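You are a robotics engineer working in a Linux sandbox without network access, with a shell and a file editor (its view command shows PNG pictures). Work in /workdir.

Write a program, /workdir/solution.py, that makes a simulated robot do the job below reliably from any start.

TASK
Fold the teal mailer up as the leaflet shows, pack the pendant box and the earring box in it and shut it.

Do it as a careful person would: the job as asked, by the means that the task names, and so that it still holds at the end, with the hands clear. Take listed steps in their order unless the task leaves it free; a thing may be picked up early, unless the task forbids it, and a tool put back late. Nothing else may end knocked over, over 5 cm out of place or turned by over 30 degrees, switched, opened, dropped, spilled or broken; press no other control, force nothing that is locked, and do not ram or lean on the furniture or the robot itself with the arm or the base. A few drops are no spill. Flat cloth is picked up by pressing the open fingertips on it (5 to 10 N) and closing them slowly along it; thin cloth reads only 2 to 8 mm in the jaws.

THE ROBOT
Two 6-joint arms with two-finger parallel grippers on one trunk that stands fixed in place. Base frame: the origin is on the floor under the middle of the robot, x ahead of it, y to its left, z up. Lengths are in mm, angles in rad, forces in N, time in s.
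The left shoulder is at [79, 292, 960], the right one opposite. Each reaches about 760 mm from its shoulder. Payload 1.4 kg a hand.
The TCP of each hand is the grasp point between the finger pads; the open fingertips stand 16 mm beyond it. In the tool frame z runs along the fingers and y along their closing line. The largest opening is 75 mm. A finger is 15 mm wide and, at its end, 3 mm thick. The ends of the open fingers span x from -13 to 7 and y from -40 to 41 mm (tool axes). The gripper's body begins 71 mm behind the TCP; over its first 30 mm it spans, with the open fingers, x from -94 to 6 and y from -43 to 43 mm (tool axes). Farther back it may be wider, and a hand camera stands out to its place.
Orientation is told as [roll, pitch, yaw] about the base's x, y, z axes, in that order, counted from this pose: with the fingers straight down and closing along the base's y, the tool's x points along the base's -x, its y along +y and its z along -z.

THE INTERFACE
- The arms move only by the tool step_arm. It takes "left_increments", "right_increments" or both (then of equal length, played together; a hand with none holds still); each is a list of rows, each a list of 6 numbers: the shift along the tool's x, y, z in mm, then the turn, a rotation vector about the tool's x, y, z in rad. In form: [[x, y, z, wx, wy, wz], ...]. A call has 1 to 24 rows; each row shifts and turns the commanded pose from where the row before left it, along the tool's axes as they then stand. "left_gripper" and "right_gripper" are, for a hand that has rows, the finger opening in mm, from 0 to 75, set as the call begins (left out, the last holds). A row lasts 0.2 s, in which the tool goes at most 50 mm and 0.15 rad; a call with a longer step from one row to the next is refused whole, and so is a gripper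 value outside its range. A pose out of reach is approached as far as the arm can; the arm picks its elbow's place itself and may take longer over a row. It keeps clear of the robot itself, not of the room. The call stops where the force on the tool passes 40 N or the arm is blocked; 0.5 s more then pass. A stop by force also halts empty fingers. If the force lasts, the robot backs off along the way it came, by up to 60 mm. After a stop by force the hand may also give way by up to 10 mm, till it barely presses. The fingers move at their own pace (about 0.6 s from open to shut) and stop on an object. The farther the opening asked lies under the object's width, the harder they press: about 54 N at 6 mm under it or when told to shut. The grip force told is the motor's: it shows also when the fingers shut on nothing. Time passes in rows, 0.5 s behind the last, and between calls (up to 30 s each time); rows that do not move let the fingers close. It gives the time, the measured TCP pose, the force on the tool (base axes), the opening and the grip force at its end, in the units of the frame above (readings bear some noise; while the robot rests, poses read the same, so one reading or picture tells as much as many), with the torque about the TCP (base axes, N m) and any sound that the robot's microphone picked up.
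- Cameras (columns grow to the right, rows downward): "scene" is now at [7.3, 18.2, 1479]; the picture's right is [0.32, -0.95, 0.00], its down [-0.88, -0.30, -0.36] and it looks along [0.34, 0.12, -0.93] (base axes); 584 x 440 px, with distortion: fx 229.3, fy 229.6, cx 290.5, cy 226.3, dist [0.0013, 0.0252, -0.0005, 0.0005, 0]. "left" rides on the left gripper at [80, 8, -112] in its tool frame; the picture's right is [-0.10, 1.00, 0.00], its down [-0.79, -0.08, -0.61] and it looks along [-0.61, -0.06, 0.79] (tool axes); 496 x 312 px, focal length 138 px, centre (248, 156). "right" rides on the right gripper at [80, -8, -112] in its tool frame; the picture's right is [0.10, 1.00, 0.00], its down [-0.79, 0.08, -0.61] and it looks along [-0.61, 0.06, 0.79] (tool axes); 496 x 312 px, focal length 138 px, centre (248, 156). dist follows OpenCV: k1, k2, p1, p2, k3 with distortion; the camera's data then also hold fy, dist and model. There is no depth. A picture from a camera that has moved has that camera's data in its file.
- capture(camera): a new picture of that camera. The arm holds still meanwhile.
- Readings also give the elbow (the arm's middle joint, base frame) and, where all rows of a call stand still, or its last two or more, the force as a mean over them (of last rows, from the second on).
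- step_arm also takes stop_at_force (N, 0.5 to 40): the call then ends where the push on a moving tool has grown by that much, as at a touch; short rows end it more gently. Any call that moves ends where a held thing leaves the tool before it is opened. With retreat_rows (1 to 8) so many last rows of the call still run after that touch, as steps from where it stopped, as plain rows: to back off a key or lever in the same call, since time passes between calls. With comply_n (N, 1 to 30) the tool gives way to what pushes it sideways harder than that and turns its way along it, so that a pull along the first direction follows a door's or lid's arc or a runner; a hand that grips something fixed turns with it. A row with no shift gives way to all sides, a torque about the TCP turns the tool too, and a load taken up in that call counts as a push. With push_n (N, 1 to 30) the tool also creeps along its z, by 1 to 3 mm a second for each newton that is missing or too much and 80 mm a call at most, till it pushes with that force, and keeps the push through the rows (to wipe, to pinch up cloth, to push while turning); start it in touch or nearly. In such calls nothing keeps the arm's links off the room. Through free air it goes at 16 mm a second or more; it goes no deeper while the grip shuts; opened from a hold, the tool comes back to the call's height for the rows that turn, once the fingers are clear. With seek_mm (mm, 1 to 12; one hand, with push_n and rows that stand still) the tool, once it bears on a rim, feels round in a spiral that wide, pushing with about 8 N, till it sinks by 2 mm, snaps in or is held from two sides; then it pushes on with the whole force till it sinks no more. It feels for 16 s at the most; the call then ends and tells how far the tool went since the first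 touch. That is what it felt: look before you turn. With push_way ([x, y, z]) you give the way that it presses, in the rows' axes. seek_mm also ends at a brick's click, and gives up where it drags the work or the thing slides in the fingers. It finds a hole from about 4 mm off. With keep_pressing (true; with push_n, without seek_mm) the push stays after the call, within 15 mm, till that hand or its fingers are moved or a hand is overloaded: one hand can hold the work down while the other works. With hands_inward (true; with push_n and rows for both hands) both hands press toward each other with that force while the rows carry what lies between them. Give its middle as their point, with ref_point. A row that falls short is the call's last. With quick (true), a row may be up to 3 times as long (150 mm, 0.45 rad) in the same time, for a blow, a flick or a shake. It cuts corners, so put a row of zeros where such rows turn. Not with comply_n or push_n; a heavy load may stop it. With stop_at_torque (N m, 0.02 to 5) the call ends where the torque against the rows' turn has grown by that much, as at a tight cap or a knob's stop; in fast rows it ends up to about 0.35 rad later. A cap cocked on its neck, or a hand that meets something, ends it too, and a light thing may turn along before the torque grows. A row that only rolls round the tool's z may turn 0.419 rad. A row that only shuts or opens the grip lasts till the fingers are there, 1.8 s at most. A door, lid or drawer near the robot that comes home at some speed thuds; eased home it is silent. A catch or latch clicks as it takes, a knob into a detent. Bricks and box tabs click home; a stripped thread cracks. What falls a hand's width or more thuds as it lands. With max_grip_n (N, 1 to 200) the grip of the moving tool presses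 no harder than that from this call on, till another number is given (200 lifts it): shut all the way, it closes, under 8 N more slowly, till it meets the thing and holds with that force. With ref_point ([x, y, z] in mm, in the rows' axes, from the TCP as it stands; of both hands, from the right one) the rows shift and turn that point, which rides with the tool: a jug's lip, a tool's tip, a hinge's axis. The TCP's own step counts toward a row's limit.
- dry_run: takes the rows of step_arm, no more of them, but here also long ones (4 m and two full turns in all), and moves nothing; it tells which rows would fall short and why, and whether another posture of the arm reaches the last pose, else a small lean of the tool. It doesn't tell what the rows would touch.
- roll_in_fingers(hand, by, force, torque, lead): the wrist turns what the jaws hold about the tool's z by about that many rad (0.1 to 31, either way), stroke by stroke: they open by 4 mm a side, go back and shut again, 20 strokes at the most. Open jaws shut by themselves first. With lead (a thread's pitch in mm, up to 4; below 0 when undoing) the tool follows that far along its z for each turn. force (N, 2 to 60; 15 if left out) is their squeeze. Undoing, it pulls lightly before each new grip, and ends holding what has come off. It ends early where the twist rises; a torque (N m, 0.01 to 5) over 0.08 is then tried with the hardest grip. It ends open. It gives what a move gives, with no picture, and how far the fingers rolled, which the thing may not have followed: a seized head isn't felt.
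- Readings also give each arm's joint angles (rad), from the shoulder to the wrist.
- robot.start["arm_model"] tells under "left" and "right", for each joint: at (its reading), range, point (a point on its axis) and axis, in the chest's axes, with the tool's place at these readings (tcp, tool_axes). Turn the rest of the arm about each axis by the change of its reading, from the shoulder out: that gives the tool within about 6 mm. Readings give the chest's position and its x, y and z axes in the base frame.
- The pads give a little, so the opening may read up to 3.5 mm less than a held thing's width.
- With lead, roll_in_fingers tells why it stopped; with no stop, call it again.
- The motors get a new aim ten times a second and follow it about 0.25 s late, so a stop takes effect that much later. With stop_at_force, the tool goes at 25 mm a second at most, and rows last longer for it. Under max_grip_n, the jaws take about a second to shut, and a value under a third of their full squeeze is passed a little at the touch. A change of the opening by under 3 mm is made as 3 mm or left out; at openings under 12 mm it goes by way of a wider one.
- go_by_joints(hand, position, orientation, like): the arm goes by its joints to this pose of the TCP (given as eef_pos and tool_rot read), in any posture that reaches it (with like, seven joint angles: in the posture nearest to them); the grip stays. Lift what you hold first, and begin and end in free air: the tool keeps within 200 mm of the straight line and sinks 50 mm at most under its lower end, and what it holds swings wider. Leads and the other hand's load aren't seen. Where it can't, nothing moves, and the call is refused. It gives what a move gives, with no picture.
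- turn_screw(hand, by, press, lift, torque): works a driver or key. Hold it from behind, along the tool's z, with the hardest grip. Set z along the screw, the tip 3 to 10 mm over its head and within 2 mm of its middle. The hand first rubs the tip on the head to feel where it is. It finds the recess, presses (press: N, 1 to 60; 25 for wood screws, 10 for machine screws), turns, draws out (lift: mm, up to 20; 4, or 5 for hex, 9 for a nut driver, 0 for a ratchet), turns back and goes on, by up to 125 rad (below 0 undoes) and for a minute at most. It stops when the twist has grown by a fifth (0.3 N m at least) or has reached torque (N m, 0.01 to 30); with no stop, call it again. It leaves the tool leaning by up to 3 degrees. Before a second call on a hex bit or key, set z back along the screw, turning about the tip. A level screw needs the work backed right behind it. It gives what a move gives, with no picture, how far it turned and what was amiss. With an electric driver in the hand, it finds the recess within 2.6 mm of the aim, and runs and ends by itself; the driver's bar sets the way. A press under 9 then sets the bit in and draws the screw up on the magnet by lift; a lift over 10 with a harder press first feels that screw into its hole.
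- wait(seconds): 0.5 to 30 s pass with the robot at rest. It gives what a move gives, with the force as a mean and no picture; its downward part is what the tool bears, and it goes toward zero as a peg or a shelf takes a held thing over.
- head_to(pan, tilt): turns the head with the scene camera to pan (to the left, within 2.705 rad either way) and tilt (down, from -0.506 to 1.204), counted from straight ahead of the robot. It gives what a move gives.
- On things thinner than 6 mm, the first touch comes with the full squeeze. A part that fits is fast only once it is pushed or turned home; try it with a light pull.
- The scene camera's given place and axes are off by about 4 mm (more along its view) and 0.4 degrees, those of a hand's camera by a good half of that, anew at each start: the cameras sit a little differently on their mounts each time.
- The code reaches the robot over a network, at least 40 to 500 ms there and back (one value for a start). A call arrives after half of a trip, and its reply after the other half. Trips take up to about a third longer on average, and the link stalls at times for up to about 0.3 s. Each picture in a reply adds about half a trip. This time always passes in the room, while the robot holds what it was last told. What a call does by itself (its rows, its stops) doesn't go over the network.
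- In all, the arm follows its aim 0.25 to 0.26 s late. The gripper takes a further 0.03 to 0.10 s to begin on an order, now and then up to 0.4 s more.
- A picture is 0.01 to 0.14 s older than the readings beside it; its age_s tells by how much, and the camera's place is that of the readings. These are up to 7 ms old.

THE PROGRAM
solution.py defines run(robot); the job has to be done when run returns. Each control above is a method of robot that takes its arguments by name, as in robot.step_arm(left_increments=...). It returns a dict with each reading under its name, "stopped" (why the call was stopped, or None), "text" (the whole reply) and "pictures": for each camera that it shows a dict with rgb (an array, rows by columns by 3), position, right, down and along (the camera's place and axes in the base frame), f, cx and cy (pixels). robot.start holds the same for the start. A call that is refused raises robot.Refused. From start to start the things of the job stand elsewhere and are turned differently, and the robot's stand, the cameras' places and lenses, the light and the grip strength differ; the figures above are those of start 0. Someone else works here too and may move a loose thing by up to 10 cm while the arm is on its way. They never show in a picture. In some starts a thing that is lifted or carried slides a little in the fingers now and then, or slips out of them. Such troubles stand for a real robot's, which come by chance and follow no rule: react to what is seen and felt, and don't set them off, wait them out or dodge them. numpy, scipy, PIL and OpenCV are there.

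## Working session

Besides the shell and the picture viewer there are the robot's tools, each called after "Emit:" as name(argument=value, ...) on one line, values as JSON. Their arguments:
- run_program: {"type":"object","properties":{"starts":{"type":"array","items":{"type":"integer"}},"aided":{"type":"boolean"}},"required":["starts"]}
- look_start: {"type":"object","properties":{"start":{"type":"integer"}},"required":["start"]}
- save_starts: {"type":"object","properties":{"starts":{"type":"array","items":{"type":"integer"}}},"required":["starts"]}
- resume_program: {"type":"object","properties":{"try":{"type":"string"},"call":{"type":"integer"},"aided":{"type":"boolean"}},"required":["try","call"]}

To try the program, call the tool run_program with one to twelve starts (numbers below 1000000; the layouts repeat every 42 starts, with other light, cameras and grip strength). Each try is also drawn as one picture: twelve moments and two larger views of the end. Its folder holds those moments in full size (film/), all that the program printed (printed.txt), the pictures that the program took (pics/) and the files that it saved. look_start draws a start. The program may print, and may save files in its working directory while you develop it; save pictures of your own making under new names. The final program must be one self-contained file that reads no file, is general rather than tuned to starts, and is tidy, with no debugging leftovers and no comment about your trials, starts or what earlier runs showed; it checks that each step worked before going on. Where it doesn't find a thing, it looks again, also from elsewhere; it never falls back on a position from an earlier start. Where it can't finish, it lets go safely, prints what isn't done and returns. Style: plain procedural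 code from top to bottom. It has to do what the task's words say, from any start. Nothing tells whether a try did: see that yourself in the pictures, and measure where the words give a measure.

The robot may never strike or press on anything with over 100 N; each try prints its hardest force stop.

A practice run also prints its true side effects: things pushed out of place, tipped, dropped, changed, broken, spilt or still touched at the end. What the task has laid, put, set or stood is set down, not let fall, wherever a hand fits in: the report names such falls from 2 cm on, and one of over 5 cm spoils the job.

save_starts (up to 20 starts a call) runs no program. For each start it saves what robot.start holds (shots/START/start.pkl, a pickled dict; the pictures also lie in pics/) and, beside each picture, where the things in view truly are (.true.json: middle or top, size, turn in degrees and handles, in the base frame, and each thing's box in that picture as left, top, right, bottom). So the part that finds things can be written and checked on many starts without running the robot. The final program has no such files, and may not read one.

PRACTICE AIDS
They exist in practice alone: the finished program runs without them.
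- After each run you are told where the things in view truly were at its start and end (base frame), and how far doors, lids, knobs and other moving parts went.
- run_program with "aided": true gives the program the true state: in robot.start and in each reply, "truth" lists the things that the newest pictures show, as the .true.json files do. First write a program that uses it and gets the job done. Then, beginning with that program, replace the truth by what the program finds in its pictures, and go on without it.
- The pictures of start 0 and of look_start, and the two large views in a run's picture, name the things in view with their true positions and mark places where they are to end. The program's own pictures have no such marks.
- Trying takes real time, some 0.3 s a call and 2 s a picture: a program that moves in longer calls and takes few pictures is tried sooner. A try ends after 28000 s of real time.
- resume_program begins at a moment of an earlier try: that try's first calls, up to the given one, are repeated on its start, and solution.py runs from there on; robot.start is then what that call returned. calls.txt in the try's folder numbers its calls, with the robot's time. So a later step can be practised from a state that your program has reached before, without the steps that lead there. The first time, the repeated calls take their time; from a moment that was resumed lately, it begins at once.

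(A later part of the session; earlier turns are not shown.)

```bash
cd /workdir; cat ops.py
```

```text
from things import *


# ---------------------------------------------------------------- holding and sliding the card

FINGERTIP = np.array([(x, y, 0) for x in (-6, 6) for y in (-2.6, 2.6)])
ELASTIC = 14.5  # degrees that a crease bends before it takes a set
SIDE_WALLS = family('left outer wall') + family('right outer wall') + [name for name in NAMES if 'ear' in name]
STRIP = {'left': ((-150, -30), (-106, 30)), 'right': ((106, -30), (150, 30))}
CLAMP = (-90, -55), (90, -48)
PIN, FORK_OPEN = 44, 32  # the openings of fingers that pin the card, and that slip over its edge
SET = 0.625  # the share of a further bend that stays


def short(n): return ''.join(w[0] for w in n.split())


def look(*loose, by=HANDS, otherwise=None):
    estimate(pictures((*by, 'scene')), loose, otherwise)
    report(loose)


def look_again(hand):
    """With a hand about to touch the card: correct the estimate, and make sure that the card is still where it was."""
    before = S['x'][:3].copy()
    look(by=[hand])
    if np.linalg.norm((S['x'][:3] - before) * [1, 1, 2]) > 25:
        raise Trouble('the mailer has been moved')


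def lead(R, direction):
    """How far the fingertips stand out from their middle in this direction."""
    return (FINGERTIP @ np.swapaxes(R[..., :3, :3], -1, -2) * np.asarray(direction)[..., None, :]).sum(-1).max(-1)


def set_after(bent):
    """Where a crease comes to rest after it was bent so far."""
    return SET * (bent - ELASTIC)


def pause(seconds):
    drive({hand: S['aim'][hand] for hand in HANDS}, rest=int(5 * seconds))


def home(hand):
    return pose(stance(-35 * SIDE[hand]), [300, 320 * SIDE[hand], 970])


def let_go(hand):
    """Take a holding hand off the card."""
    if S['hold'].pop(hand, None) is not None:
        clamped = S['opening'][hand] == 0
        move(hand, S['goal'][hand][0], speed=20, grip=24 if clamped else None, max_grip_n=200)
        move(hand, shift(0, 0, 14) @ S['goal'][hand][0] @ shift(0, 0, -35 if clamped else -20), speed=25)


def park(hand):
    let_go(hand)
    if np.linalg.norm((S['goal'][hand][0] - home(hand))[:3, 3]) > 5:
        travel(hand, home(hand))


def approach(hand, path, opening):
    """Bring a hand to the start of a path; the other goes home if it is idle and stands in the way."""
    let_go(hand)
    if other(hand) not in S['hold'] and arm_gap(hand, joints_for(hand, path), S['q'][other(hand)]).min() < 30:
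        park(other(hand))
    travel(hand, path[0], opening)


def overlook(hand, point, away=130, unlike=()):
    """Point the open hand at a place, in a stance unlike those given."""
    R = stances(2500, 50)
    paths = pose(R, point - away * R[:, :3, 2])[:, None]
    cost = sum((3 * np.exp(np.trace(T[:3, :3].T @ R[:, :3, :3], axis1=1, axis2=2) - 2) for T in unlike), 2 * R[:, 2, 2])
    approach(hand, paths[rate(hand, paths, 75, None, cost, S['q'][other(hand)], ()).argmax()], 75)
    return where(hand)


def lying():
    """The panels that lie flat on the table."""
    return [name for name, frame in zip(NAMES, panels(shape({'tilt': 0}))) if frame[2, 2] > 0.996 and frame[2, 3] < TABLE + 8]


def rolled(side):
    return side in S['latched']


def perch(side):
    """The stretch of a rolled wall's top on which the mailer can be pinned."""
    return (-93 * SIDE[side], -22), (-93 * SIDE[side], 22)


def pin_paths(contacts, shapes):
    """The half open fingers come down to these poses in the mailer's frame and stay there through these shapes."""
    contact = mailer(shapes) @ contacts[:, None]
    return np.concatenate([shift(0, 0, 14) @ contact[:, :1] @ shift(0, 0, -15), contact], 1)


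def plan_pin(hand, spots, shapes, beside=None, apart=None, loads=None):
    """The best way to pin the card within spots (low, high), clear of these shapes and of the other arm's joints meanwhile.
    loads are places and forces in the mailer's frame that are not to turn it."""
    shapes, flat, high = np.vstack([shape(), shapes]), lying(), spots in map(perch, HANDS)
    beside = None if beside is None else np.vstack([beside[:1], beside[:1], beside])

    def contacts(figures):
        yaw = 180 * np.round(figures[:, 0] / 180) if high else figures[:, 0]
        R = stance(yaw, yaw, figures[:, 1])
        return pose(R, np.c_[figures[:, 2:], 2 * CARD + (63 + 0 * yaw if high else lead(R, [0, 0, -1]))])

    def judge(figures):
        paths, spot = pin_paths(contacts(figures), shapes), np.c_[figures[:, 2:], 0 * figures[:, 0]]
        tips = apply(contacts(figures), [[0, -PIN / 2, 0], [0, PIN / 2, 0]])
        inside = np.max([depth_in(name, apply(inv(FLAT[INDEX[name]]), tips)) for name in flat], 0).min(1)
        cost = 0.05 * np.abs(figures[:, 1]) + (0.5 * np.maximum(np.abs(figures[:, 1]) - 22, 0) if high else np.maximum(11 - inside, 0))
        cost += np.maximum(20 + PIN / 2 - inland(paths[..., :3, 3]).min(1), 0)
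        if apart is None:
            cost += 0.03 * np.abs(figures[:, 2:] - np.mean(spots, 0)).sum(1)
        else:
            cost += 0.15 * np.maximum(200 - np.linalg.norm(figures[:, 2:] - apart, axis=1), 0)
        if loads is not None:
            cost += 0.03 * np.maximum(np.abs(np.cross(loads[0] - spot[:, None], loads[1])[..., 2]).max(1) - 240, 0)
        return rate(hand, paths, PIN, np.vstack([shape(), shapes]), cost, beside, SIDE_WALLS if high else flat)

    figures, mark = search([-220, -50, *spots[0]], [220, 50, *spots[1]], judge, 200 if high else 800, 3 if high else 6)
    return mark, contacts(figures[None])[0]


def bed(hand, contact, force):
    """Press both fingertips down at this pose. Gives the pose at the height and slant at which they truly bear."""
    for asked in (min(force, 9), force, force):
        move(hand, contact, [0, 0, -asked], speed=6)
        felt = where(hand)
        slant = unit(np.cross(contact[:3, 1], [0, 0, 1])) * (felt[2, 1] - contact[2, 1])
        contact = pose(twist([0, 0, 0, *slant]) @ contact, [*contact[:2, 3], felt[2, 3] + 0.04 * asked])
    return contact


def pin(hand, place, force):
    """Pin the card with two fingertips at this pose in its frame."""
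    approach(hand, pin_paths(place[None], shape()[None])[0], PIN)
    look_again(hand)
    contact = mailer() @ place
    settle(hand, shift(0, 0, 6) @ contact, tries=1)
    move(hand, contact, speed=6)
    felt = bed(hand, contact, force)
    move(hand, felt, [0, 0, -force], speed=6)
    debug('pin', hand, described(where(hand)), S['reply'][hand + '_force'], 'dz %.1f roll %.1f' % (felt[2, 3] - contact[2, 3], 57 * (felt[2, 1] - contact[2, 1])))
    if felt[2, 3] < contact[2, 3] - 10:
        raise Trouble('the %s hand missed the card' % hand)
    S['hold'][hand] = place
    S['x'][19:22] = 0


def plan_clamp(hand, shapes, beside=None):
    """The best way to take the front wall between the fingers, clear of these shapes and of the other arm's joints meanwhile."""
    shapes = np.vstack([shape(), shape(), shapes])
    beside = None if beside is None else np.vstack([beside[:1], beside[:1], beside])

    def contacts(figures):
        way, slant, along = figures.T
        local = shift(63, along) @ turn(2, slant) @ shift(-30) @ turn(1, -90) @ turn(2, 90 * np.sign(way))
        return inv(mailer()) @ panel('front wall') @ local

    def judge(figures):
        paths = mailer(shapes) @ contacts(figures)[:, None]
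        paths[:, 0] = paths[:, 0] @ shift(0, 0, -48)
        cost = 0.03 * np.abs(figures[:, 1]) + 0.3 * np.maximum(26 - np.abs(figures[:, 2]), 0)
        return rate(hand, paths, 24, shapes, cost, beside, ['front wall'])

    figures, mark = search([-1, -45, -65], [1, 45, 65], judge, 200, 4)
    return mark, contacts(figures[None])[0]


def clamp(hand, place):
    """Hold the finished tray by its front wall."""
    approach(hand, np.array([mailer() @ place @ shift(0, 0, -48), mailer() @ place]), 24)
    look_again(hand)
    contact = mailer() @ place
    settle(hand, contact @ shift(0, 0, -40))
    move(hand, contact, speed=10)
    move(hand, contact, grip=0, max_grip_n=40, rest=5)
    S['hold'][hand] = place
    debug('clamp', hand, described(where(hand)), S['reply'][hand + '_force'], S['reply'][hand + '_width'], S['reply'][hand + '_grasp_force'])
    if not 0.8 < S['reply'][hand + '_width'] < 6:
        raise Trouble('the %s hand missed the front wall' % hand)


def still_holds(hand, places, shapes):
    """Whether this hand already holds the mailer in one of these places, clear of these shapes."""
    if hand not in S['hold']:
        return False
    spot, q = S['hold'][hand][:2, 3], joints_for(hand, mailer(shapes) @ S['hold'][hand])
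    there = any((np.abs(np.clip(spot, *spots) - spot) < 8).all() for spots in places)
    return there and room(hand, q, S['opening'][hand], shapes, NAMES) > 2


def toward(target, count=5, start=None):
    x = np.linspace(S['x'][:3] if start is None else start, target, count, axis=-2)
    return shape({'x': x[..., 0], 'y': x[..., 1], 'yaw': x[..., 2]})


def way_to(target, count=150):
    """A place to pass on the way to target (x, y, yaw), such that the card keeps off other things, and the room that leaves."""
    start = S['x'][:3]
    vias = start + RANDOM.uniform(0, 1, (count, 1)) * (target - start) + RANDOM.normal(0, [35, 35, 10], (count, 3))
    vias[0] = (start + target) / 2
    runs = np.concatenate([toward(vias), toward(target, start=vias)], 1)
    gone = np.cumsum(np.linalg.norm(np.diff(runs[..., :3], axis=1) * [1, 1, 3], axis=2), 1)
    rooms = card_room(runs)
    wanted = np.minimum(rooms[:, :1] + 0.25 * gone, rooms[:, -1:] + 0.25 * (gone[:, -1:] - gone))
    free = (rooms[:, 1:] - np.minimum(wanted, 35)).min(1)
    best = np.argmax(np.minimum(free, 0) - 0.05 * gone[:, -1])
    return vias[best], free[best]


def resting(hand):
    """The pose aimed at, moved sideways to where the hand has come to rest."""
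    return pose(S['goal'][hand][0], [*where(hand)[:2, 3], S['goal'][hand][0][2, 3]])


def slide(target, weight=9):
    """Slide the card to another place (x, y, yaw) under both hands."""
    target = np.array(target, float)
    via, free = way_to(target)
    run = np.vstack([toward(via, 3), toward(target, 3, via)[1:]])
    spots = {hand: perch(hand) if rolled(hand) else ((-150, -105), (150, 205)) for hand in HANDS}
    first, right = plan_pin('right', spots['right'], run, apart=(-70, 40))
    second, left = plan_pin('left', spots['left'], run, joints_for('right', pin_paths(right[None], run)[0, 1:]), right[:2, 3])
    debug('slide', target, via, free, first, second)
    if min(first, second) < -12:
        raise Trouble('the hands cannot slide the mailer')
    let_go('left')
    pin('right', right, weight)
    pin('left', left, weight)
    for place in (via, target, target, target):
        paths = {}
        for hand in HANDS:
            track = mailer(toward(place)) @ inv(mailer()) @ resting(hand)
            pull = 0.4 * weight * unit(np.gradient(track[:, :3, 3], axis=0)) - [0, 0, weight]
            paths[hand] = aim_along(hand, track, pull)
        drive(paths, speed=14)
        S['x'][:3] = place
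        look('x', 'y', 'yaw')
        if np.linalg.norm((S['x'][:3] - target) * [1, 1, 3]) < 15:
            break
    for hand in HANDS:
        move(hand, resting(hand), [0, 0, -weight], speed=8)
    for hand in HANDS:
        let_go(hand)


# ---------------------------------------------------------------- lifting a flat flap

# For each flap that is lifted by a lever: how far out its edge lies, and the stretches of that edge where it may be gripped.
EDGES = {'front wall': (62.5, [(-74, -26), (26, 74)]), 'left lid wing': (54, [(-11, -4)]),
         'left inner wall': (67.7, [(-36, -27), (27, 36)]), 'right inner wall': (67.7, [(-36, -27), (27, 36)])}


def raised(name):
    """The angle of a flap; a wall top and its inner wall count as one."""
    return angle(name) + (angle(name.replace('inner wall', 'wall top')) if 'inner' in name else 0)


def lever_paths(name, figures):
    """The open hand comes down astride a flap and rolls over its inner fingertip. Gives the paths and the flap's angles."""
    length, stretches = EDGES[name]
    hinged = name.replace('inner wall', 'wall top')
    F, first, span = panel(hinged, shape({hinged: 0, 'tilt': 0})), max(raised(name), 0), min(length + 13, 74)
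    along, way, pitch, late, to = figures.T
    along, way = np.interp(along, np.sort(np.r_[0:len(stretches), 1:len(stretches) + 1]), np.ravel(stretches)), np.sign(way)
    bent = np.radians(np.linspace(first, to, 7, axis=1))
    x, z = length * np.cos(bent) + CARD * np.sin(bent) + span - length, length * np.sin(bent) - CARD * np.cos(bent) - CARD
    deep = z[:, :1] + 2 * CARD
    width = np.sqrt(x * x + z * z - deep * deep)
    roll = np.degrees(np.arctan2(z, x) - np.arctan2(deep, width))
    pitch = pitch[:, None] + (late - pitch)[:, None] * np.linspace(0, 1, 7) ** 2
    inner = F @ shift(length - span, along[:, None], CARD + 6 * np.abs(np.sin(np.radians(pitch))))
    arc = inner @ turn(1, -roll) @ shift(width / 2) @ turn(0, pitch) @ stance(90 * way)[:, None]
    outer = shift(0, -way * span / 2, 0)
    touch = arc[:, 0] @ outer @ turn(0, -4 * way) @ inv(outer)
    landing = shift(*(7 * F[:3, 0])) @ touch
    return np.concatenate([np.stack([shift(0, 0, 25) @ landing, landing, touch], 1), arc], 1), outer[:, :3, 3], np.degrees(bent)


def plan_lever(hand, name):
    first = max(raised(name), 0)
    most = 50 if first < 6 else 60

    def judge(figures):
        paths, outer, bent = lever_paths(name, figures)
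        along, way, pitch, late, to = figures.T
        cost = 0.3 * np.abs(pitch) + 0.1 * np.abs(late) + 0.3 * (most - to) + np.abs(along % 1 - 0.5)
        cost += np.maximum(14 - inland((paths[:, 1] @ shift(*outer.T))[:, :3, 3]), 0)
        shapes = shape({name: bent[np.argmax(to), [0, 0, 0, *range(7)]] - first + angle(name), 'tilt': 0})
        return rate(hand, paths, 2 * abs(outer[0, 1]) + 1, shapes, cost)

    figures, mark = search((0, -1, -6, -30, min(first + 30, 50)), (len(EDGES[name][1]), 1, 6, 30, most), judge, 300, 5)
    return mark, hand, figures


def lever(name, hand, figures, weight=22):
    """Lift a flat flap with one hand: one fingertip pins the card down inside the crease,
    the other grips the flap's edge, and the hand rolls over the first."""
    path, outer, bent = (part[0] for part in lever_paths(name, figures[None]))
    span, down = 2 * abs(outer[1]), np.array([0, 0, -weight])
    approach(hand, path, span + 1)
    look_again(hand)
    path, outer, bent = (part[0] for part in lever_paths(name, figures[None]))
    above, landing, touch, arc = *path[:3], path[3:]
    inward = unit((touch - landing)[:3, 3])
    settle(hand, shift(0, 0, 7) @ landing)
    move(hand, shift(0, 0, -5) @ landing, speed=4)
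    level = shift(0, 0, apply(where(hand) - landing, outer)[2] + 0.6)
    move(hand, [level @ landing, shift(*(3 * inward)) @ level @ touch], speed=4)
    off = (where(hand) - level @ touch)[:3, 3]
    felt = bed(hand, shift(*off[:2]) @ level @ arc[0], weight)
    slant = 57 * (felt[2, 1] - arc[0][2, 1]) * np.sign(outer[1])
< truncated lines 319-428 >
...b['bends'].items()))
    rest = max(set_after(min(bent[-1], 156)), angle(crease))
    pause(1)
    steps = np.arange(len(bent) - 2, max(np.searchsorted(bent, rest - 4) - 2, -1), -1)
    easing = job['force'] * normals[steps] * np.maximum(bent[steps, None] - rest, 0) / (bent[-1] - rest)
    drive({hand: aim_along(hand, path[steps], easing), other(hand): aim_along(other(hand), *holding)}, speed=10)
    move(hand, shift(*(-6 * normals[steps[-1]])) @ path[steps[-1]] @ shift(0, 0, -15), speed=20)
    S['x'][SLOT[crease]] = rest
    look(crease, *[name for name in family(crease)[1:] if 'ear' in name])


def stroke(hand, make_job, figures):
    """Push the lid to where it stays by itself."""
    job, path, normals, holding = press(hand, make_job, figures)
    clear = shift(*(-12 * normals[-1])) @ path[-1]
    drive({hand: aim_along(hand, clear), other(hand): aim_along(other(hand), *holding)}, speed=4)
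    move(hand, clear @ shift(0, 0, -30), speed=15)
    S['x'][:22] = shape(job['bends'])[-1]
    look(otherwise=SPRUNG)


def fork_paths(job, figures):
    """Paths on which the nearly shut fingers slip over a panel's edge, turn with it and come off again.
    Also gives how deep the panel sits between them."""
    frames = panel(job['panel'], shape(job['bends']))
    way, first, last, out, along = figures.T[:, :, None]
    slant = first + (last - first) * np.linspace(0, 1, len(frames))
    local = shift(out, along) @ turn(2, slant) @ turn(1, -90) @ turn(2, 90 * np.sign(way))
    lines = BORDER[INDEX[job['panel']]]
    depth = (-(local[..., :2, 3] @ lines[:, :2].T + lines[:, 2]) / np.maximum(-local[..., :2, 2] @ lines[:, :2].T, 0.01)).min(-1)
    paths = frames @ local
    clear = paths @ shift(0, 0, -depth - 16)
    return np.concatenate([clear[:, :1], paths, clear[:, -1:]], 1), depth


def plan_fork(hand, job, beside=None, seed=None):
    shapes = shape(job['bends'])

    def judge(figures):
        paths, depth = fork_paths(job, figures)
        cost = 0.6 * np.maximum(np.abs(depth - 29).max(1) - 3, 0) + 0.03 * np.abs(figures[:, 1] - figures[:, 2]) + 0.01 * np.abs(figures[:, 1])
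        marks = rate(hand, paths[:, 1:-1], 3, shapes, cost, beside, [job['panel']])
        good = marks > -999
        ends = rate(hand, paths[good][:, [0, 1, -2, -1]], FORK_OPEN, shapes[[0, 0, -1, -1]], cost[good], beside, [job['panel']], False)
        marks[good] = np.minimum(marks[good], ends)
        return marks

    figures, mark = search([-1, -110, -110, 20, -job['width']], [1, 110, 110, 36, job['width']], judge, 4000, 9, seed)
    return mark, figures, fork_paths(job, figures[None])[0][0, 1:-1]


def fork(hand, make_job, figures):
    """Bend a crease with its panel held lightly between the fingers."""
    approach(hand, fork_paths(make_job(), figures[None])[0][0], FORK_OPEN)
    look_again(hand)
    job = make_job()
    entry, *path, out = fork_paths(job, figures[None])[0][0]
    debug('fork', hand, figures, described(path[0]), described(path[-1]))
    settle(hand, entry)
    move(hand, path[0], speed=10)
    move(hand, path[0], grip=0, max_grip_n=12, rest=5)
    if S['reply'][hand + '_width'] < 0.8:
        raise Trouble('the %s hand missed the %s' % (hand, job['panel']))
    move(hand, path[1:-2], speed=10, rest=5)
    debug('   got', described(where(hand)), described(path[-3]), S['reply'][hand + '_force'], S['reply'][hand + '_width'], S['reply'][hand + '_grasp_force'])
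    peek(hand, job['panel'])
    move(hand, path[-2:], speed=10)
    move(hand, path[-1], grip=FORK_OPEN, max_grip_n=200)
    move(hand, out, speed=12)
    S['x'][:22] = shape(job['bends'])[-1]
    look(*[name for name in job['bends'] if name != 'tilt'])


def plan_fold(hand, job, attempts=3):
    """Work for this hand and a hold by the other that keep clear of each other: by how much they beat a fair mark, the hold, the work."""
    def pinning(path):
        if not job['pins']:
            return 99, None
        if CLAMP in job['pins']:
            return plan_clamp(other(hand), shape(job['bends']), joints_for(hand, path))
        loads = ((inv(mailer()) @ path)[:, :3, 3], push_forces(job) @ mailer()[:3, :3]) if 'force' in job else None
        return max((plan_pin(other(hand), spots, shape(job['bends']), joints_for(hand, path), loads=loads) for spots in job['pins']), key=lambda plan: plan[0])

    plan, fair, found = job.get('how', PUSH)[0], job.get('fair', 2), []
    for _ in range(attempts):
        mark, figures, path = plan(hand, job)
        held, place = pinning(path)
        found.append((min(mark, held) - fair, place, figures))
        if held < min(mark, 5):
            mark, figures, path = plan(hand, job, joints_for(other(hand), mailer() @ place), figures)
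            held, place = pinning(path)
            found.append((min(mark, held) - fair, place, figures))
        debug('plan', hand, job['panel'], 'work %.0f pin %.0f' % (mark, held))
        if max(mark for mark, *_ in found) > 0:
            break
    return max(found, key=lambda plan: plan[0])


def ease(hand, job):
    free = card_room(shape(job['bends'])).min()
    return free if free < 0 else plan_fold(hand, job, 1)[0]


def fold(hand, make_job, leeway):
    """One hand pins the mailer, the other does the job. Tells whether they could, with so much less than a fair mark."""
    helper, job, mark = other(hand), make_job(), -99
    plan, act = job.get('how', PUSH)
    fair = job.get('fair', 2)
    if card_room(shape(job['bends'])).min() < -leeway:
        return False
    if still_holds(helper, job['pins'], shape(job['bends'])):
        mark, figures, _ = plan(hand, job, S['q'][helper])
        debug('plan', hand, job['panel'], 'work %.0f, same pin' % mark)
    if mark < fair + 2:
        mark, place, figures = plan_fold(hand, job)
        if mark < -leeway:
            return False
        let_go(hand)
        if not job['pins']:
            park(helper)
        elif CLAMP in job['pins']:
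            clamp(helper, place)
        else:
            pin(helper, place, 16 if place[2, 3] > 30 else 20)
        figures = plan(hand, make_job(), S['q'][helper], figures)[1]
    act(hand, make_job, figures)
    return True


PUSH, STROKE, FORK = (plan_push, push), (plan_push, stroke), (plan_fork, fork)


def run_to(crease, most, least=-70, count=8, early=0):
    return {crease: np.linspace(max(angle(crease) - early, least), most, count), 'tilt': np.zeros(count)}


def riding(name, count=8):
    """The angles of a flap that rides on the fingers while they scoop under it."""
    return {name: np.linspace(max(angle(name), 42), max(angle(name), 30), count)}


def scoop_job(most=96):
    return dict(panel='lid', bends=run_to('back wall', most, 4) | riding('left lid wing'), spots=[(-98, 162), (-92, 176)], force=1.3,
                inward=(20, 0), soon=3.5, entry=(-52, 0, 0), under=33, pins=[((-20, -30), (74, 30))])


def back_job(most=156):
    return dict(panel='lid', bends=run_to('back wall', most), spots=[(-66, 120), (30, 130)], inward=(0, -18), wide=True, force=1.6,
                stamp=(8, 16), pins=[STRIP['right']])


def front_job(most=158):
    job = dict(panel='front wall', bends=run_to('front wall', most, count=10), force=2.2, stamp=(8, 18), pins=[((-60, 0), (60, 24))])
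    if angle('front wall') > 45:
        return job | dict(spots=[(24, -99), (70, -95)], entry=(0, -12, -4))
    return job | dict(bends=run_to('front wall', most, 8, 10, 4), spots=[(24, -109), (60, -109)], inward=(0, 7), soon=2.5, flank=10,
                      entry=(0, -17, 6), under=60, snug=1.3 * (np.arange(10) < 3))


def upright_job(wall, side):
    y = 1 if 'back' in wall else -1
    return dict(panel=wall, bends=run_to(wall, 94, count=4), spots=[(-75, 90 * y), (75, 96 * y)], force=1.0, pins=[STRIP[other(side)]])


def across(side):
    """Where to pin the mailer for work on this side."""
    return [perch(other(side)) if rolled(other(side)) else ((35 * SIDE[side] - 35, -30), (35 * SIDE[side] + 35, 25))]


def wing_job(side, most=160):
    x, wing = -SIDE[side], side + ' lid wing'
    return dict(panel=wing, bends=run_to(wing, most) | {'lid': angle('lid') + np.array([0, 5, 6, 4, 1, -3, -6, -8])},
                spots=[(113 * x, 158), (118 * x, 174)], force=1.9, flank=2, pins=[CLAMP])


def there_and_back(crease, most, rest):
    return {crease: np.r_[np.linspace(angle(crease), most, 5), (most + rest) / 2, rest], 'tilt': np.zeros(7)}


def flatten_job(side, most=-29):
    wing = side + ' lid wing'
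    return dict(how=FORK, panel=wing, bends=there_and_back(wing, most, -6), width=25, pins=[STRIP[other(side)]] * (not rolled(other(side))) + across(side))


def tuck_job(most=108, lean=-20):
    """The lid is leaned back meanwhile, which brings the whole turn within the wrist's range."""
    lid = np.interp(np.arange(7), [0, 4, 6], [angle('lid'), lean, -5])
    return dict(how=FORK, panel='tuck flap', bends=there_and_back('tuck flap', most, 56) | {'lid': lid}, width=58, pins=[CLAMP])


def ear_job(name, most=156):
    x, y = -SIDE[name.split()[0]], 1 if 'back' in name else -1
    return dict(panel=name, bends=run_to(name, most, count=9), spots=[(120 * x, 65 * y), (127 * x, 72 * y)], force=1.0, flank=1,
                pins=across(name.split()[0]))


def side_job(side):
    x, outer, most = -SIDE[side], side + ' outer wall', 91
    job = dict(panel=outer, force=2.0, pins=across(side))
    if angle(outer) > 30:
        return job | dict(bends=run_to(outer, most), spots=[(136 * x, -25), (144 * x, 25)])
    return job | dict(bends=run_to(outer, most, 5) | riding(side + ' inner wall'), spots=[(172 * x, -25), (177 * x, 25)], inward=(-32 * x, 0), entry=(62 * x, 0, 0), under=35)


# ---------------------------------------------------------------- rolling a side wall

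# Step by step: the opening, the angles of outer wall, wall top and inner wall, and where the fingertip is on the inner wall.
BITE = np.array([[60, 0, 0, 0, 40, 16], [60, 0, 0, 0, 40, 5], [60, 75, 6, 28, 40, 5], [60, 90, 17, 42, 40, 4], [56, 90, 45, 42, 42, 3],
                 [53, 90, 70, 42, 46, 3], [48, 90, 94, 42, 51, 2], [37, 90, 96, 54, 52, 2], [26, 90, 92, 72, 53, 2], [10.5, 90, 82, 98, 52, 2]])


def bite_paths(job, figures):
    """The open fingers lay the inner wall over with one tip and come down astride the outer wall."""
    x = -SIDE[job['panel'].split()[0]]
    way, ahead, y, swing, roll = figures.T[:, :, None]
    early = np.array([1, 1, 1, 1, 0.6, 0.3, 0, 0, 0, 0])
    R = mailer() @ turn(1, x * roll * early) @ turn(2, swing * early) @ turn(0, ahead) @ stance(90 * np.sign(way))
    tips = (panel(job['panel'], shape(job['bends'])) @ shift(BITE[:, 4], x * y, -BITE[:, 5]))[..., :3, 3]
    return pose(R, tips - R[..., :3, 1] * np.sign(way)[..., None] * x * BITE[:, :1] / 2)


def plan_bite(hand, job, beside=None, seed=None):
    shapes = shape(job['bends'])

    def judge(figures):
        paths = bite_paths(job, figures)
        cost = 0.1 * np.abs(figures[:, 1:] - [10, 0, 0, 38]).sum(1)
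        return np.min([rate(hand, paths[:, part], BITE[part[1], 0], shapes[part], cost, beside, SIDE_WALLS) for part in ([0, 2, 3], [4, 5], [6, 7, 8])], 0)

    figures, mark = search([-1, -30, -22, -20, 25], [1, 45, 22, 20, 50], judge, 300, 7, seed)
    return mark, figures, bite_paths(job, figures[None])[0]


def bite(hand, make_job, figures):
    """Roll a side wall over the ears, till its tab sits in the slot."""
    approach(hand, bite_paths(make_job(), figures[None])[0], BITE[0, 0])
    look_again(hand)
    job = make_job()
    path, names = bite_paths(job, figures[None])[0], list(job['bends'])
    debug('bite', hand, figures)
    settle(hand, path[0])
    move(hand, path[1:4], speed=8)
    peek(hand, names[2])
    for T, opening in zip(path[4:-1], BITE[4:-1, 0]):
        move(hand, T, speed=8, grip=opening, max_grip_n=15)
    peek(hand, names[2])
    S['clicked'] = False
    for force in (22, 45):
        move(hand, path[-1], grip=0, max_grip_n=force, speed=3, rest=8)
        debug('squeezed', S['reply'][hand + '_width'], S['reply'][hand + '_grasp_force'], described(where(hand)), S['reply'][hand + '_force'])
        peek(hand, names[2])
        if S['reply'][hand + '_width'] < 10.5:
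            break
    held = pose(path[-1], where(hand)[:3, 3])
    for roll in (7, -3, 9, -4, 9):
        move(hand, pose(mailer() @ turn(1, roll * SIDE[hand]) @ inv(mailer()) @ held, held[:3, 3]), [0, 0, -17], grip=0, max_grip_n=15, speed=3, rest=3)
        debug('seating', S['reply'][hand + '_width'], S['reply'][hand + '_grasp_force'], described(where(hand)), S['reply'][hand + '_force'])
        peek(hand, names[2])
        if S['clicked']:
            break
    move(hand, held, speed=6)
    move(hand, held, grip=34, max_grip_n=200)
    move(hand, held @ shift(0, 0, -75), speed=12)
    S['x'][:22] = shape(dict(zip(names + ['front wall', 'back wall'], (90, 81, 99, 89, 89))))
    if not S['clicked']:
        look(otherwise=dict(zip(names, (51, 53, 55))))
    if angle(names[0]) > 80 and raised(names[2]) > 165:
        S['latched'].add(hand)
        look()


def bite_job(side):
    bends = {name: np.maximum(BITE[:, 1 + k], min(angle(name), 90)) for k, name in enumerate(family(side + ' outer wall'))}
    return dict(how=(plan_bite, bite), panel=side + ' inner wall', bends=bends, fair=-10,
                pins=[perch(other(side)) if rolled(other(side)) else STRIP[other(side)]])


# ---------------------------------------------------------------- shutting the lid

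# Step by step, the angles of lid and tuck flap as the flap is led in behind the front wall; and where they stand if it springs out.
TUCK_IN = np.array([(-20, 0), (14, 62), (24, 70), (33, 80), (40, 92), (44, 104), (48, 114), (54, 115), (60, 114), (66, 111)])
SPRUNG = {'lid': 35, 'tuck flap': 62}
LID = 99.6


def crease_torque(name, bent, stiffness):
    """What a crease takes (N mm) at these angles."""
    return stiffness * np.minimum(bent - angle(name), (1 - SET) * bent + SET * ELASTIC)


def tuck_in_job(side, lever_arm=29):
    """A fingertip on the tuck flap bends it in, and by its friction also draws the lid down."""
    lid, tuck = np.maximum(TUCK_IN, [min(angle('lid'), 48), min(angle('tuck flap'), 92)]).T
    force = crease_torque('tuck flap', tuck, 1.4) / lever_arm
    turning = force * (lever_arm + LID * np.cos(np.radians(tuck)))
    snug = (turning - crease_torque('lid', lid, 1.5)) / (LID * np.sin(np.radians(np.maximum(tuck, 45))))
    return dict(how=STROKE, panel='tuck flap', bends={'tuck flap': tuck, 'lid': lid, 'tilt': 0 * lid}, force=force, snug=snug, flank=0, speed=6, parts=5,
                spots=[(-45, 214 + lever_arm), (45, 214 + lever_arm)], pins=[perch(other(side))], fair=-3)


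def home_job():
    lid = np.linspace(min(angle('lid'), 85), 91, 4)
    bends = {'lid': lid, 'tuck flap': np.interp(lid, [55, 70, 91], [107, 103, 89]), 'tilt': 0 * lid}
    return dict(how=STROKE, panel='lid', bends=bends, spots=[(-25, 190), (25, 200)], force=1.5, flank=0, speed=5, stamp=(4, 8), pins=[])
```

```bash
cd /workdir; cat main.py; ls runs | tail -5; ls runs/081_start2
```

```text
from pack import *


# ---------------------------------------------------------------- the job

FLAT_PLACE, TRAY_PLACE = (395, 45, -69), (420, 45, -78)  # where both hands get at the flat blank, and at the tray


class Unfinished(Exception):
    """A part of the job that could not be done."""


def begin(robot):
    S.clear()
    S.update(robot=robot, x=np.r_[380, 70, -45, np.zeros(SIZE - 3)], P=np.diag(DOUBT ** 2), edge=np.array([1.0, 0, 0]),
             things={}, load={}, carried={}, hold={}, lost=set(), seat={}, latched=set())
    note(robot.start)
    S['aim'], S['sent'] = dict(S['q']), dict(S['q'])
    S['trail'], S['bias'] = ({hand: np.zeros(6) for hand in HANDS} for _ in range(2))
    S['goal'] = {hand: (where(hand), np.zeros(6)) for hand in HANDS}
    S['opening'] = {hand: 75.0 for hand in HANDS}


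def survey():
    """Find the flat blank and what stands round it, and learn where the hands and their cameras truly are."""
    views = []
    for yaw, y in ((-40, 280), (30, 280), (0, 200), (-70, 330)):
        for hand in HANDS:
            travel(hand, pose(stance(yaw * SIDE[hand]), [320, y * SIDE[hand], 1040]), 75)
        views += pictures()
        if len(views) > 3:
            S['x'] = locate(views, np.r_[380, 70, -45, np.zeros(SIZE - 3)], np.array([260, 300, 180]))
            S['x'] = fit(views, S['x'], S['P'] + np.diag(WANDER ** 2))[0]
            if find_room(views):
                break
    seen = {hand: [] for hand in HANDS}
    for k, spot in enumerate((60, 0, 90)):
        for hand in HANDS:
            seen[hand].append(overlook(hand, apply(mailer(), [-SIDE[hand] * spot, 30 * SIDE[hand], 0]), 170 - 35 * k, seen[hand]))
        close = pictures()
        for view in close[:2] if k == 0 else ():
            part, S['x'][part], S['P'][np.ix_(part, part)] = seat_camera(view)
        estimate(close)
        report(())
    S['x'][PLAY] = 0
    find_room(views)
    S['surveyed'] = S['matched'].sum() > 0.5 * S['seen'].sum() and all(name in S['things'] for name in ITEMS)


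def free_place(target):
    """The place nearest to target at which the mailer lies on the table, clear of other things."""
    def judge(figures):
        shapes = shape(dict(zip(('x', 'y', 'yaw'), figures.T)))
        pins = inland(apply(mailer(figures), [(125, 0, 0), (-125, 0, 0), (0, -30, 0)])).min(1)
        return np.minimum(card_room(shapes), 14) + np.minimum(pins - 40, 0) - 0.2 * np.linalg.norm((figures - target) * [1.3, 1, 5], axis=1)

    return search(np.subtract(target, (70, 90, 15)), np.add(target, (70, 90, 15)), judge, 300, 5, target)[0]


def bring_to(target):
    """Slide the mailer to a good place for the work to come. Tells whether it lay there already."""
    place = free_place(target)
    near = np.linalg.norm((S['x'][:3] - place) * [1, 0.6, 3]) < 25
    if not near:
        slide(place)
    return near


def relocate(judge, target):
    """Slide the mailer to a place round target at which judge gives a clearly better mark. Tells whether there was one."""
    here, mark, best = S['x'][:3].copy(), judge() + 4, None
    for offset in ((0, 0, 0), (0, 0, 12), (-25, 0, 0), (25, 0, 0), (0, 35, 0), (0, -35, 0), (0, 0, -10), (-20, 20, 20)):
        if mark < 4:
            S['x'][:3] = place = free_place(np.add(target, offset))
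            there = judge()
            if there > mark and np.linalg.norm((place - here) * [1, 1, 3]) > 15:
                mark, best = there, place
    S['x'][:3] = here
    if best is not None:
        slide(best)
    return best is not None


def work(hand, make_job, place=TRAY_PLACE):
    """Do a fold; where the hands cannot get at it, slide the mailer to a better place first."""
    if not fold(hand, make_job, 0):
        relocate(lambda: ease(hand, make_job()), place)
        if not fold(hand, make_job, 12):
            raise Trouble('the hands cannot get at the ' + make_job()['panel'])


def lift(name, place=FLAT_PLACE):
    def plan():
        return max((plan_lever(hand, name) for hand in HANDS), key=lambda plan: plan[0])

    mark, hand, figures = plan()
    debug('plan lever', name, mark)
    if mark < 4 and relocate(lambda: plan()[0] - 4, place):
        mark, hand, figures = plan()
    if mark < -12:
        raise Trouble('no hand can get at the ' + name)
    lever(name, hand, figures)


def raise_front():
    if angle('front wall') < 17 and S.setdefault('levered', []).count('front wall') < 3 or angle('front wall') < 12:
        S['levered'].append('front wall')
        lift('front wall')
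    else:
        work('right', front_job, FLAT_PLACE)


def raise_back():
    if angle('back wall') > 30:
        work('left', back_job, FLAT_PLACE)
    elif angle('left lid wing') < 12 and angle('back wall') < 12:
        lift('left lid wing')
    else:
        work('left', scoop_job, FLAT_PLACE)


def flatten(side):
    """A lid wing that stands forward would catch the side wall as it is rolled."""
    S['working'] = [side + ' lid wing']
    stage('flatten the %s lid wing' % side, lambda: angle(side + ' lid wing') < 7, lambda: work(side, lambda: flatten_job(side), FLAT_PLACE), 3, lambda: True)


def fold_ears(side, least):
    def fold_ear(name):
        wall = BLANK[name][0]
        work(side, lambda: upright_job(wall, side) if angle(wall) < 58 else ear_job(name))

    for name in (side + ' back ear', side + ' front ear'):
        set_crease(name, least, lambda: fold_ear(name), 6, 66)


def roll_side(side):
    """Roll a side wall over the ears; first set right what has sprung back or been knocked."""
    flatten(side)
    if angle(side + ' outer wall') > 36:
        for wall in ('back wall', 'front wall'):
            if angle(wall) < 80 and not rolled(other(side)):
                work(side, lambda: upright_job(wall, side))
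        work(side, lambda: bite_job(side))
    elif angle(side + ' outer wall') < 12 and raised(side + ' inner wall') < 9:
        lift(side + ' inner wall', TRAY_PLACE)
    else:
        fold_ears(side, 70)
        work(side, lambda: side_job(side))


def fold_flaps(tuck, wings):
    set_crease('tuck flap', tuck, lambda: work('left', tuck_job), 4, 38)
    for side in HANDS:
        set_crease(side + ' lid wing', wings, lambda: work(side, lambda: wing_job(side)), 5, 70)


def shut_lid():
    if angle('lid') > 52 and angle('tuck flap') > 88:
        work('left', home_job)
    elif angle('lid') > 50:
        work('left', tuck_job)
    else:
        fold_flaps(42, 72)
        work('left', lambda: tuck_in_job('left'))


def back_off(hand):
    """Take a hand off whatever it touches, wherever it has stopped."""
    S['hold'].pop(hand, None)
    T, width = where(hand), S['reply'][hand + '_width']
    if hand not in S['load'] and S['reply'][hand + '_grasp_force'] > 4 and width > 1.5:
        move(hand, T, grip=min(width + 16, 75), max_grip_n=200, rest=1)
    if np.linalg.norm((T - home(hand))[:3, 3]) > 25:
        try:
            move(hand, shift(0, 0, 45) @ T if hand in S['load'] else shift(0, 0, 15) @ T @ shift(0, 0, -35), speed=12)
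        except Trouble:
            S['lost'].add(hand)


def recover():
    """After a mishap, take the hands off and see anew how things stand."""
    lost = [name for name, (hand, _) in S['carried'].items() if abs(S['reply'][hand + '_width'] - 2 * ITEMS[name][1] - 1) > 7]
    for name in lost:
        release(name)
    for hand in sorted(HANDS, key=lambda hand: hand in S['hold']):
        back_off(hand)
    look()
    for hand in HANDS:
        if hand not in S['load']:
            overlook(hand, apply(mailer(), [-60 * SIDE[hand], 30, 40]), 170)
    look(*S['working'])
    for name in lost:
        seek(name, S['things'][name][0][:2, 3], 150)


def stage(what, done, step, tries, enough=None):
    """Repeat a step till it has done its work."""
    for _ in range(tries):
        if done():
            return
        try:
            if S.pop('upset', False):
                recover()
            if not done():
                step()
        except (Trouble, S['robot'].Refused, np.linalg.LinAlgError) as trouble:
            print('While trying to %s: %s.' % (what, trouble))
            S['upset'] = True
    if not (enough or done)():
        raise Unfinished(what)


def set_crease(name, least, step, tries=4, enough=None):
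    S['working'] = [name]
    stage('fold the ' + name, lambda: raised(name) >= least, step, tries, lambda: raised(name) >= (enough or least))


def fold_tray():
    S['working'] = []
    stage('slide the blank within reach', lambda: S.get('placed'), lambda: S.update(placed=bring_to(FLAT_PLACE)), 3, lambda: True)
    for name in ('right inner wall', 'left inner wall', 'left lid wing'):
        set_crease(name, 13, lambda: lift(name), 8, 10)
    for least in (82, 66):
        set_crease('front wall', least, raise_front, 14, min(least, 76))
        set_crease('back wall', least, raise_back, 10, min(least, 76))
    flatten('left')
    stage('slide the tray within reach', lambda: S.get('turned'), lambda: S.update(turned=bring_to(TRAY_PLACE)), 3, lambda: True)
    for side in HANDS:
        fold_ears(side, 78)
    for side in HANDS:
        S['working'] = [side + ' outer wall']
        stage('roll the %s wall' % side, lambda: rolled(side), lambda: roll_side(side), 9)


def pack_boxes():
    def find_both():
        park('left')
        for name in ITEMS:
            seek(name, S['things'][name][0][:2, 3], 70)
        S['found'] = True

    S['working'] = []
    stage('find the boxes', lambda: S.get('found'), find_both, 3)
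    stage('pack the boxes', lambda: not S['carried'] and all(map(in_tray, ITEMS)), pack_step, 20)
    for name in ITEMS:
        S['things'].pop(name, None)


def shut_mailer():
    fold_flaps(46, 80)
    S['working'] = ['lid', 'tuck flap']
    stage('shut the lid', lambda: angle('lid') > 85, shut_lid, 10)


def withdraw():
    for name in list(S['carried']):
        put(name)
    for hand in HANDS:
        park(hand)
    S['withdrawn'] = True


def run(robot):
    begin(robot)
    try:
        S['working'] = []
        stage('find the mailer and the boxes', lambda: S.get('surveyed'), survey, 3)
        fold_tray()
        pack_boxes()
        shut_mailer()
        print('The mailer is folded, packed and shut.')
    except Unfinished as what:
        print('Not done: could not %s, nor go on to the steps after it.' % what)
    stage('take the hands clear', lambda: S.get('withdrawn'), withdraw, 4, lambda: True)
079_start39
079_start41
079_start5
080_start2
081_start2
calls.txt
film
film.png
log.pkl
out.txt
pics
printed.txt
solution.py
state_509.pkl
state_532.pkl
state_548.pkl
state_565.pkl
state_590.pkl
state_632.pkl
state_691.pkl
state_731.pkl
state_758.pkl
state_783.pkl
state_808.pkl
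state_831.pkl
state_855.pkl
state_878.pkl
state_900.pkl
state_927.pkl
state_950.pkl
texts.txt
```

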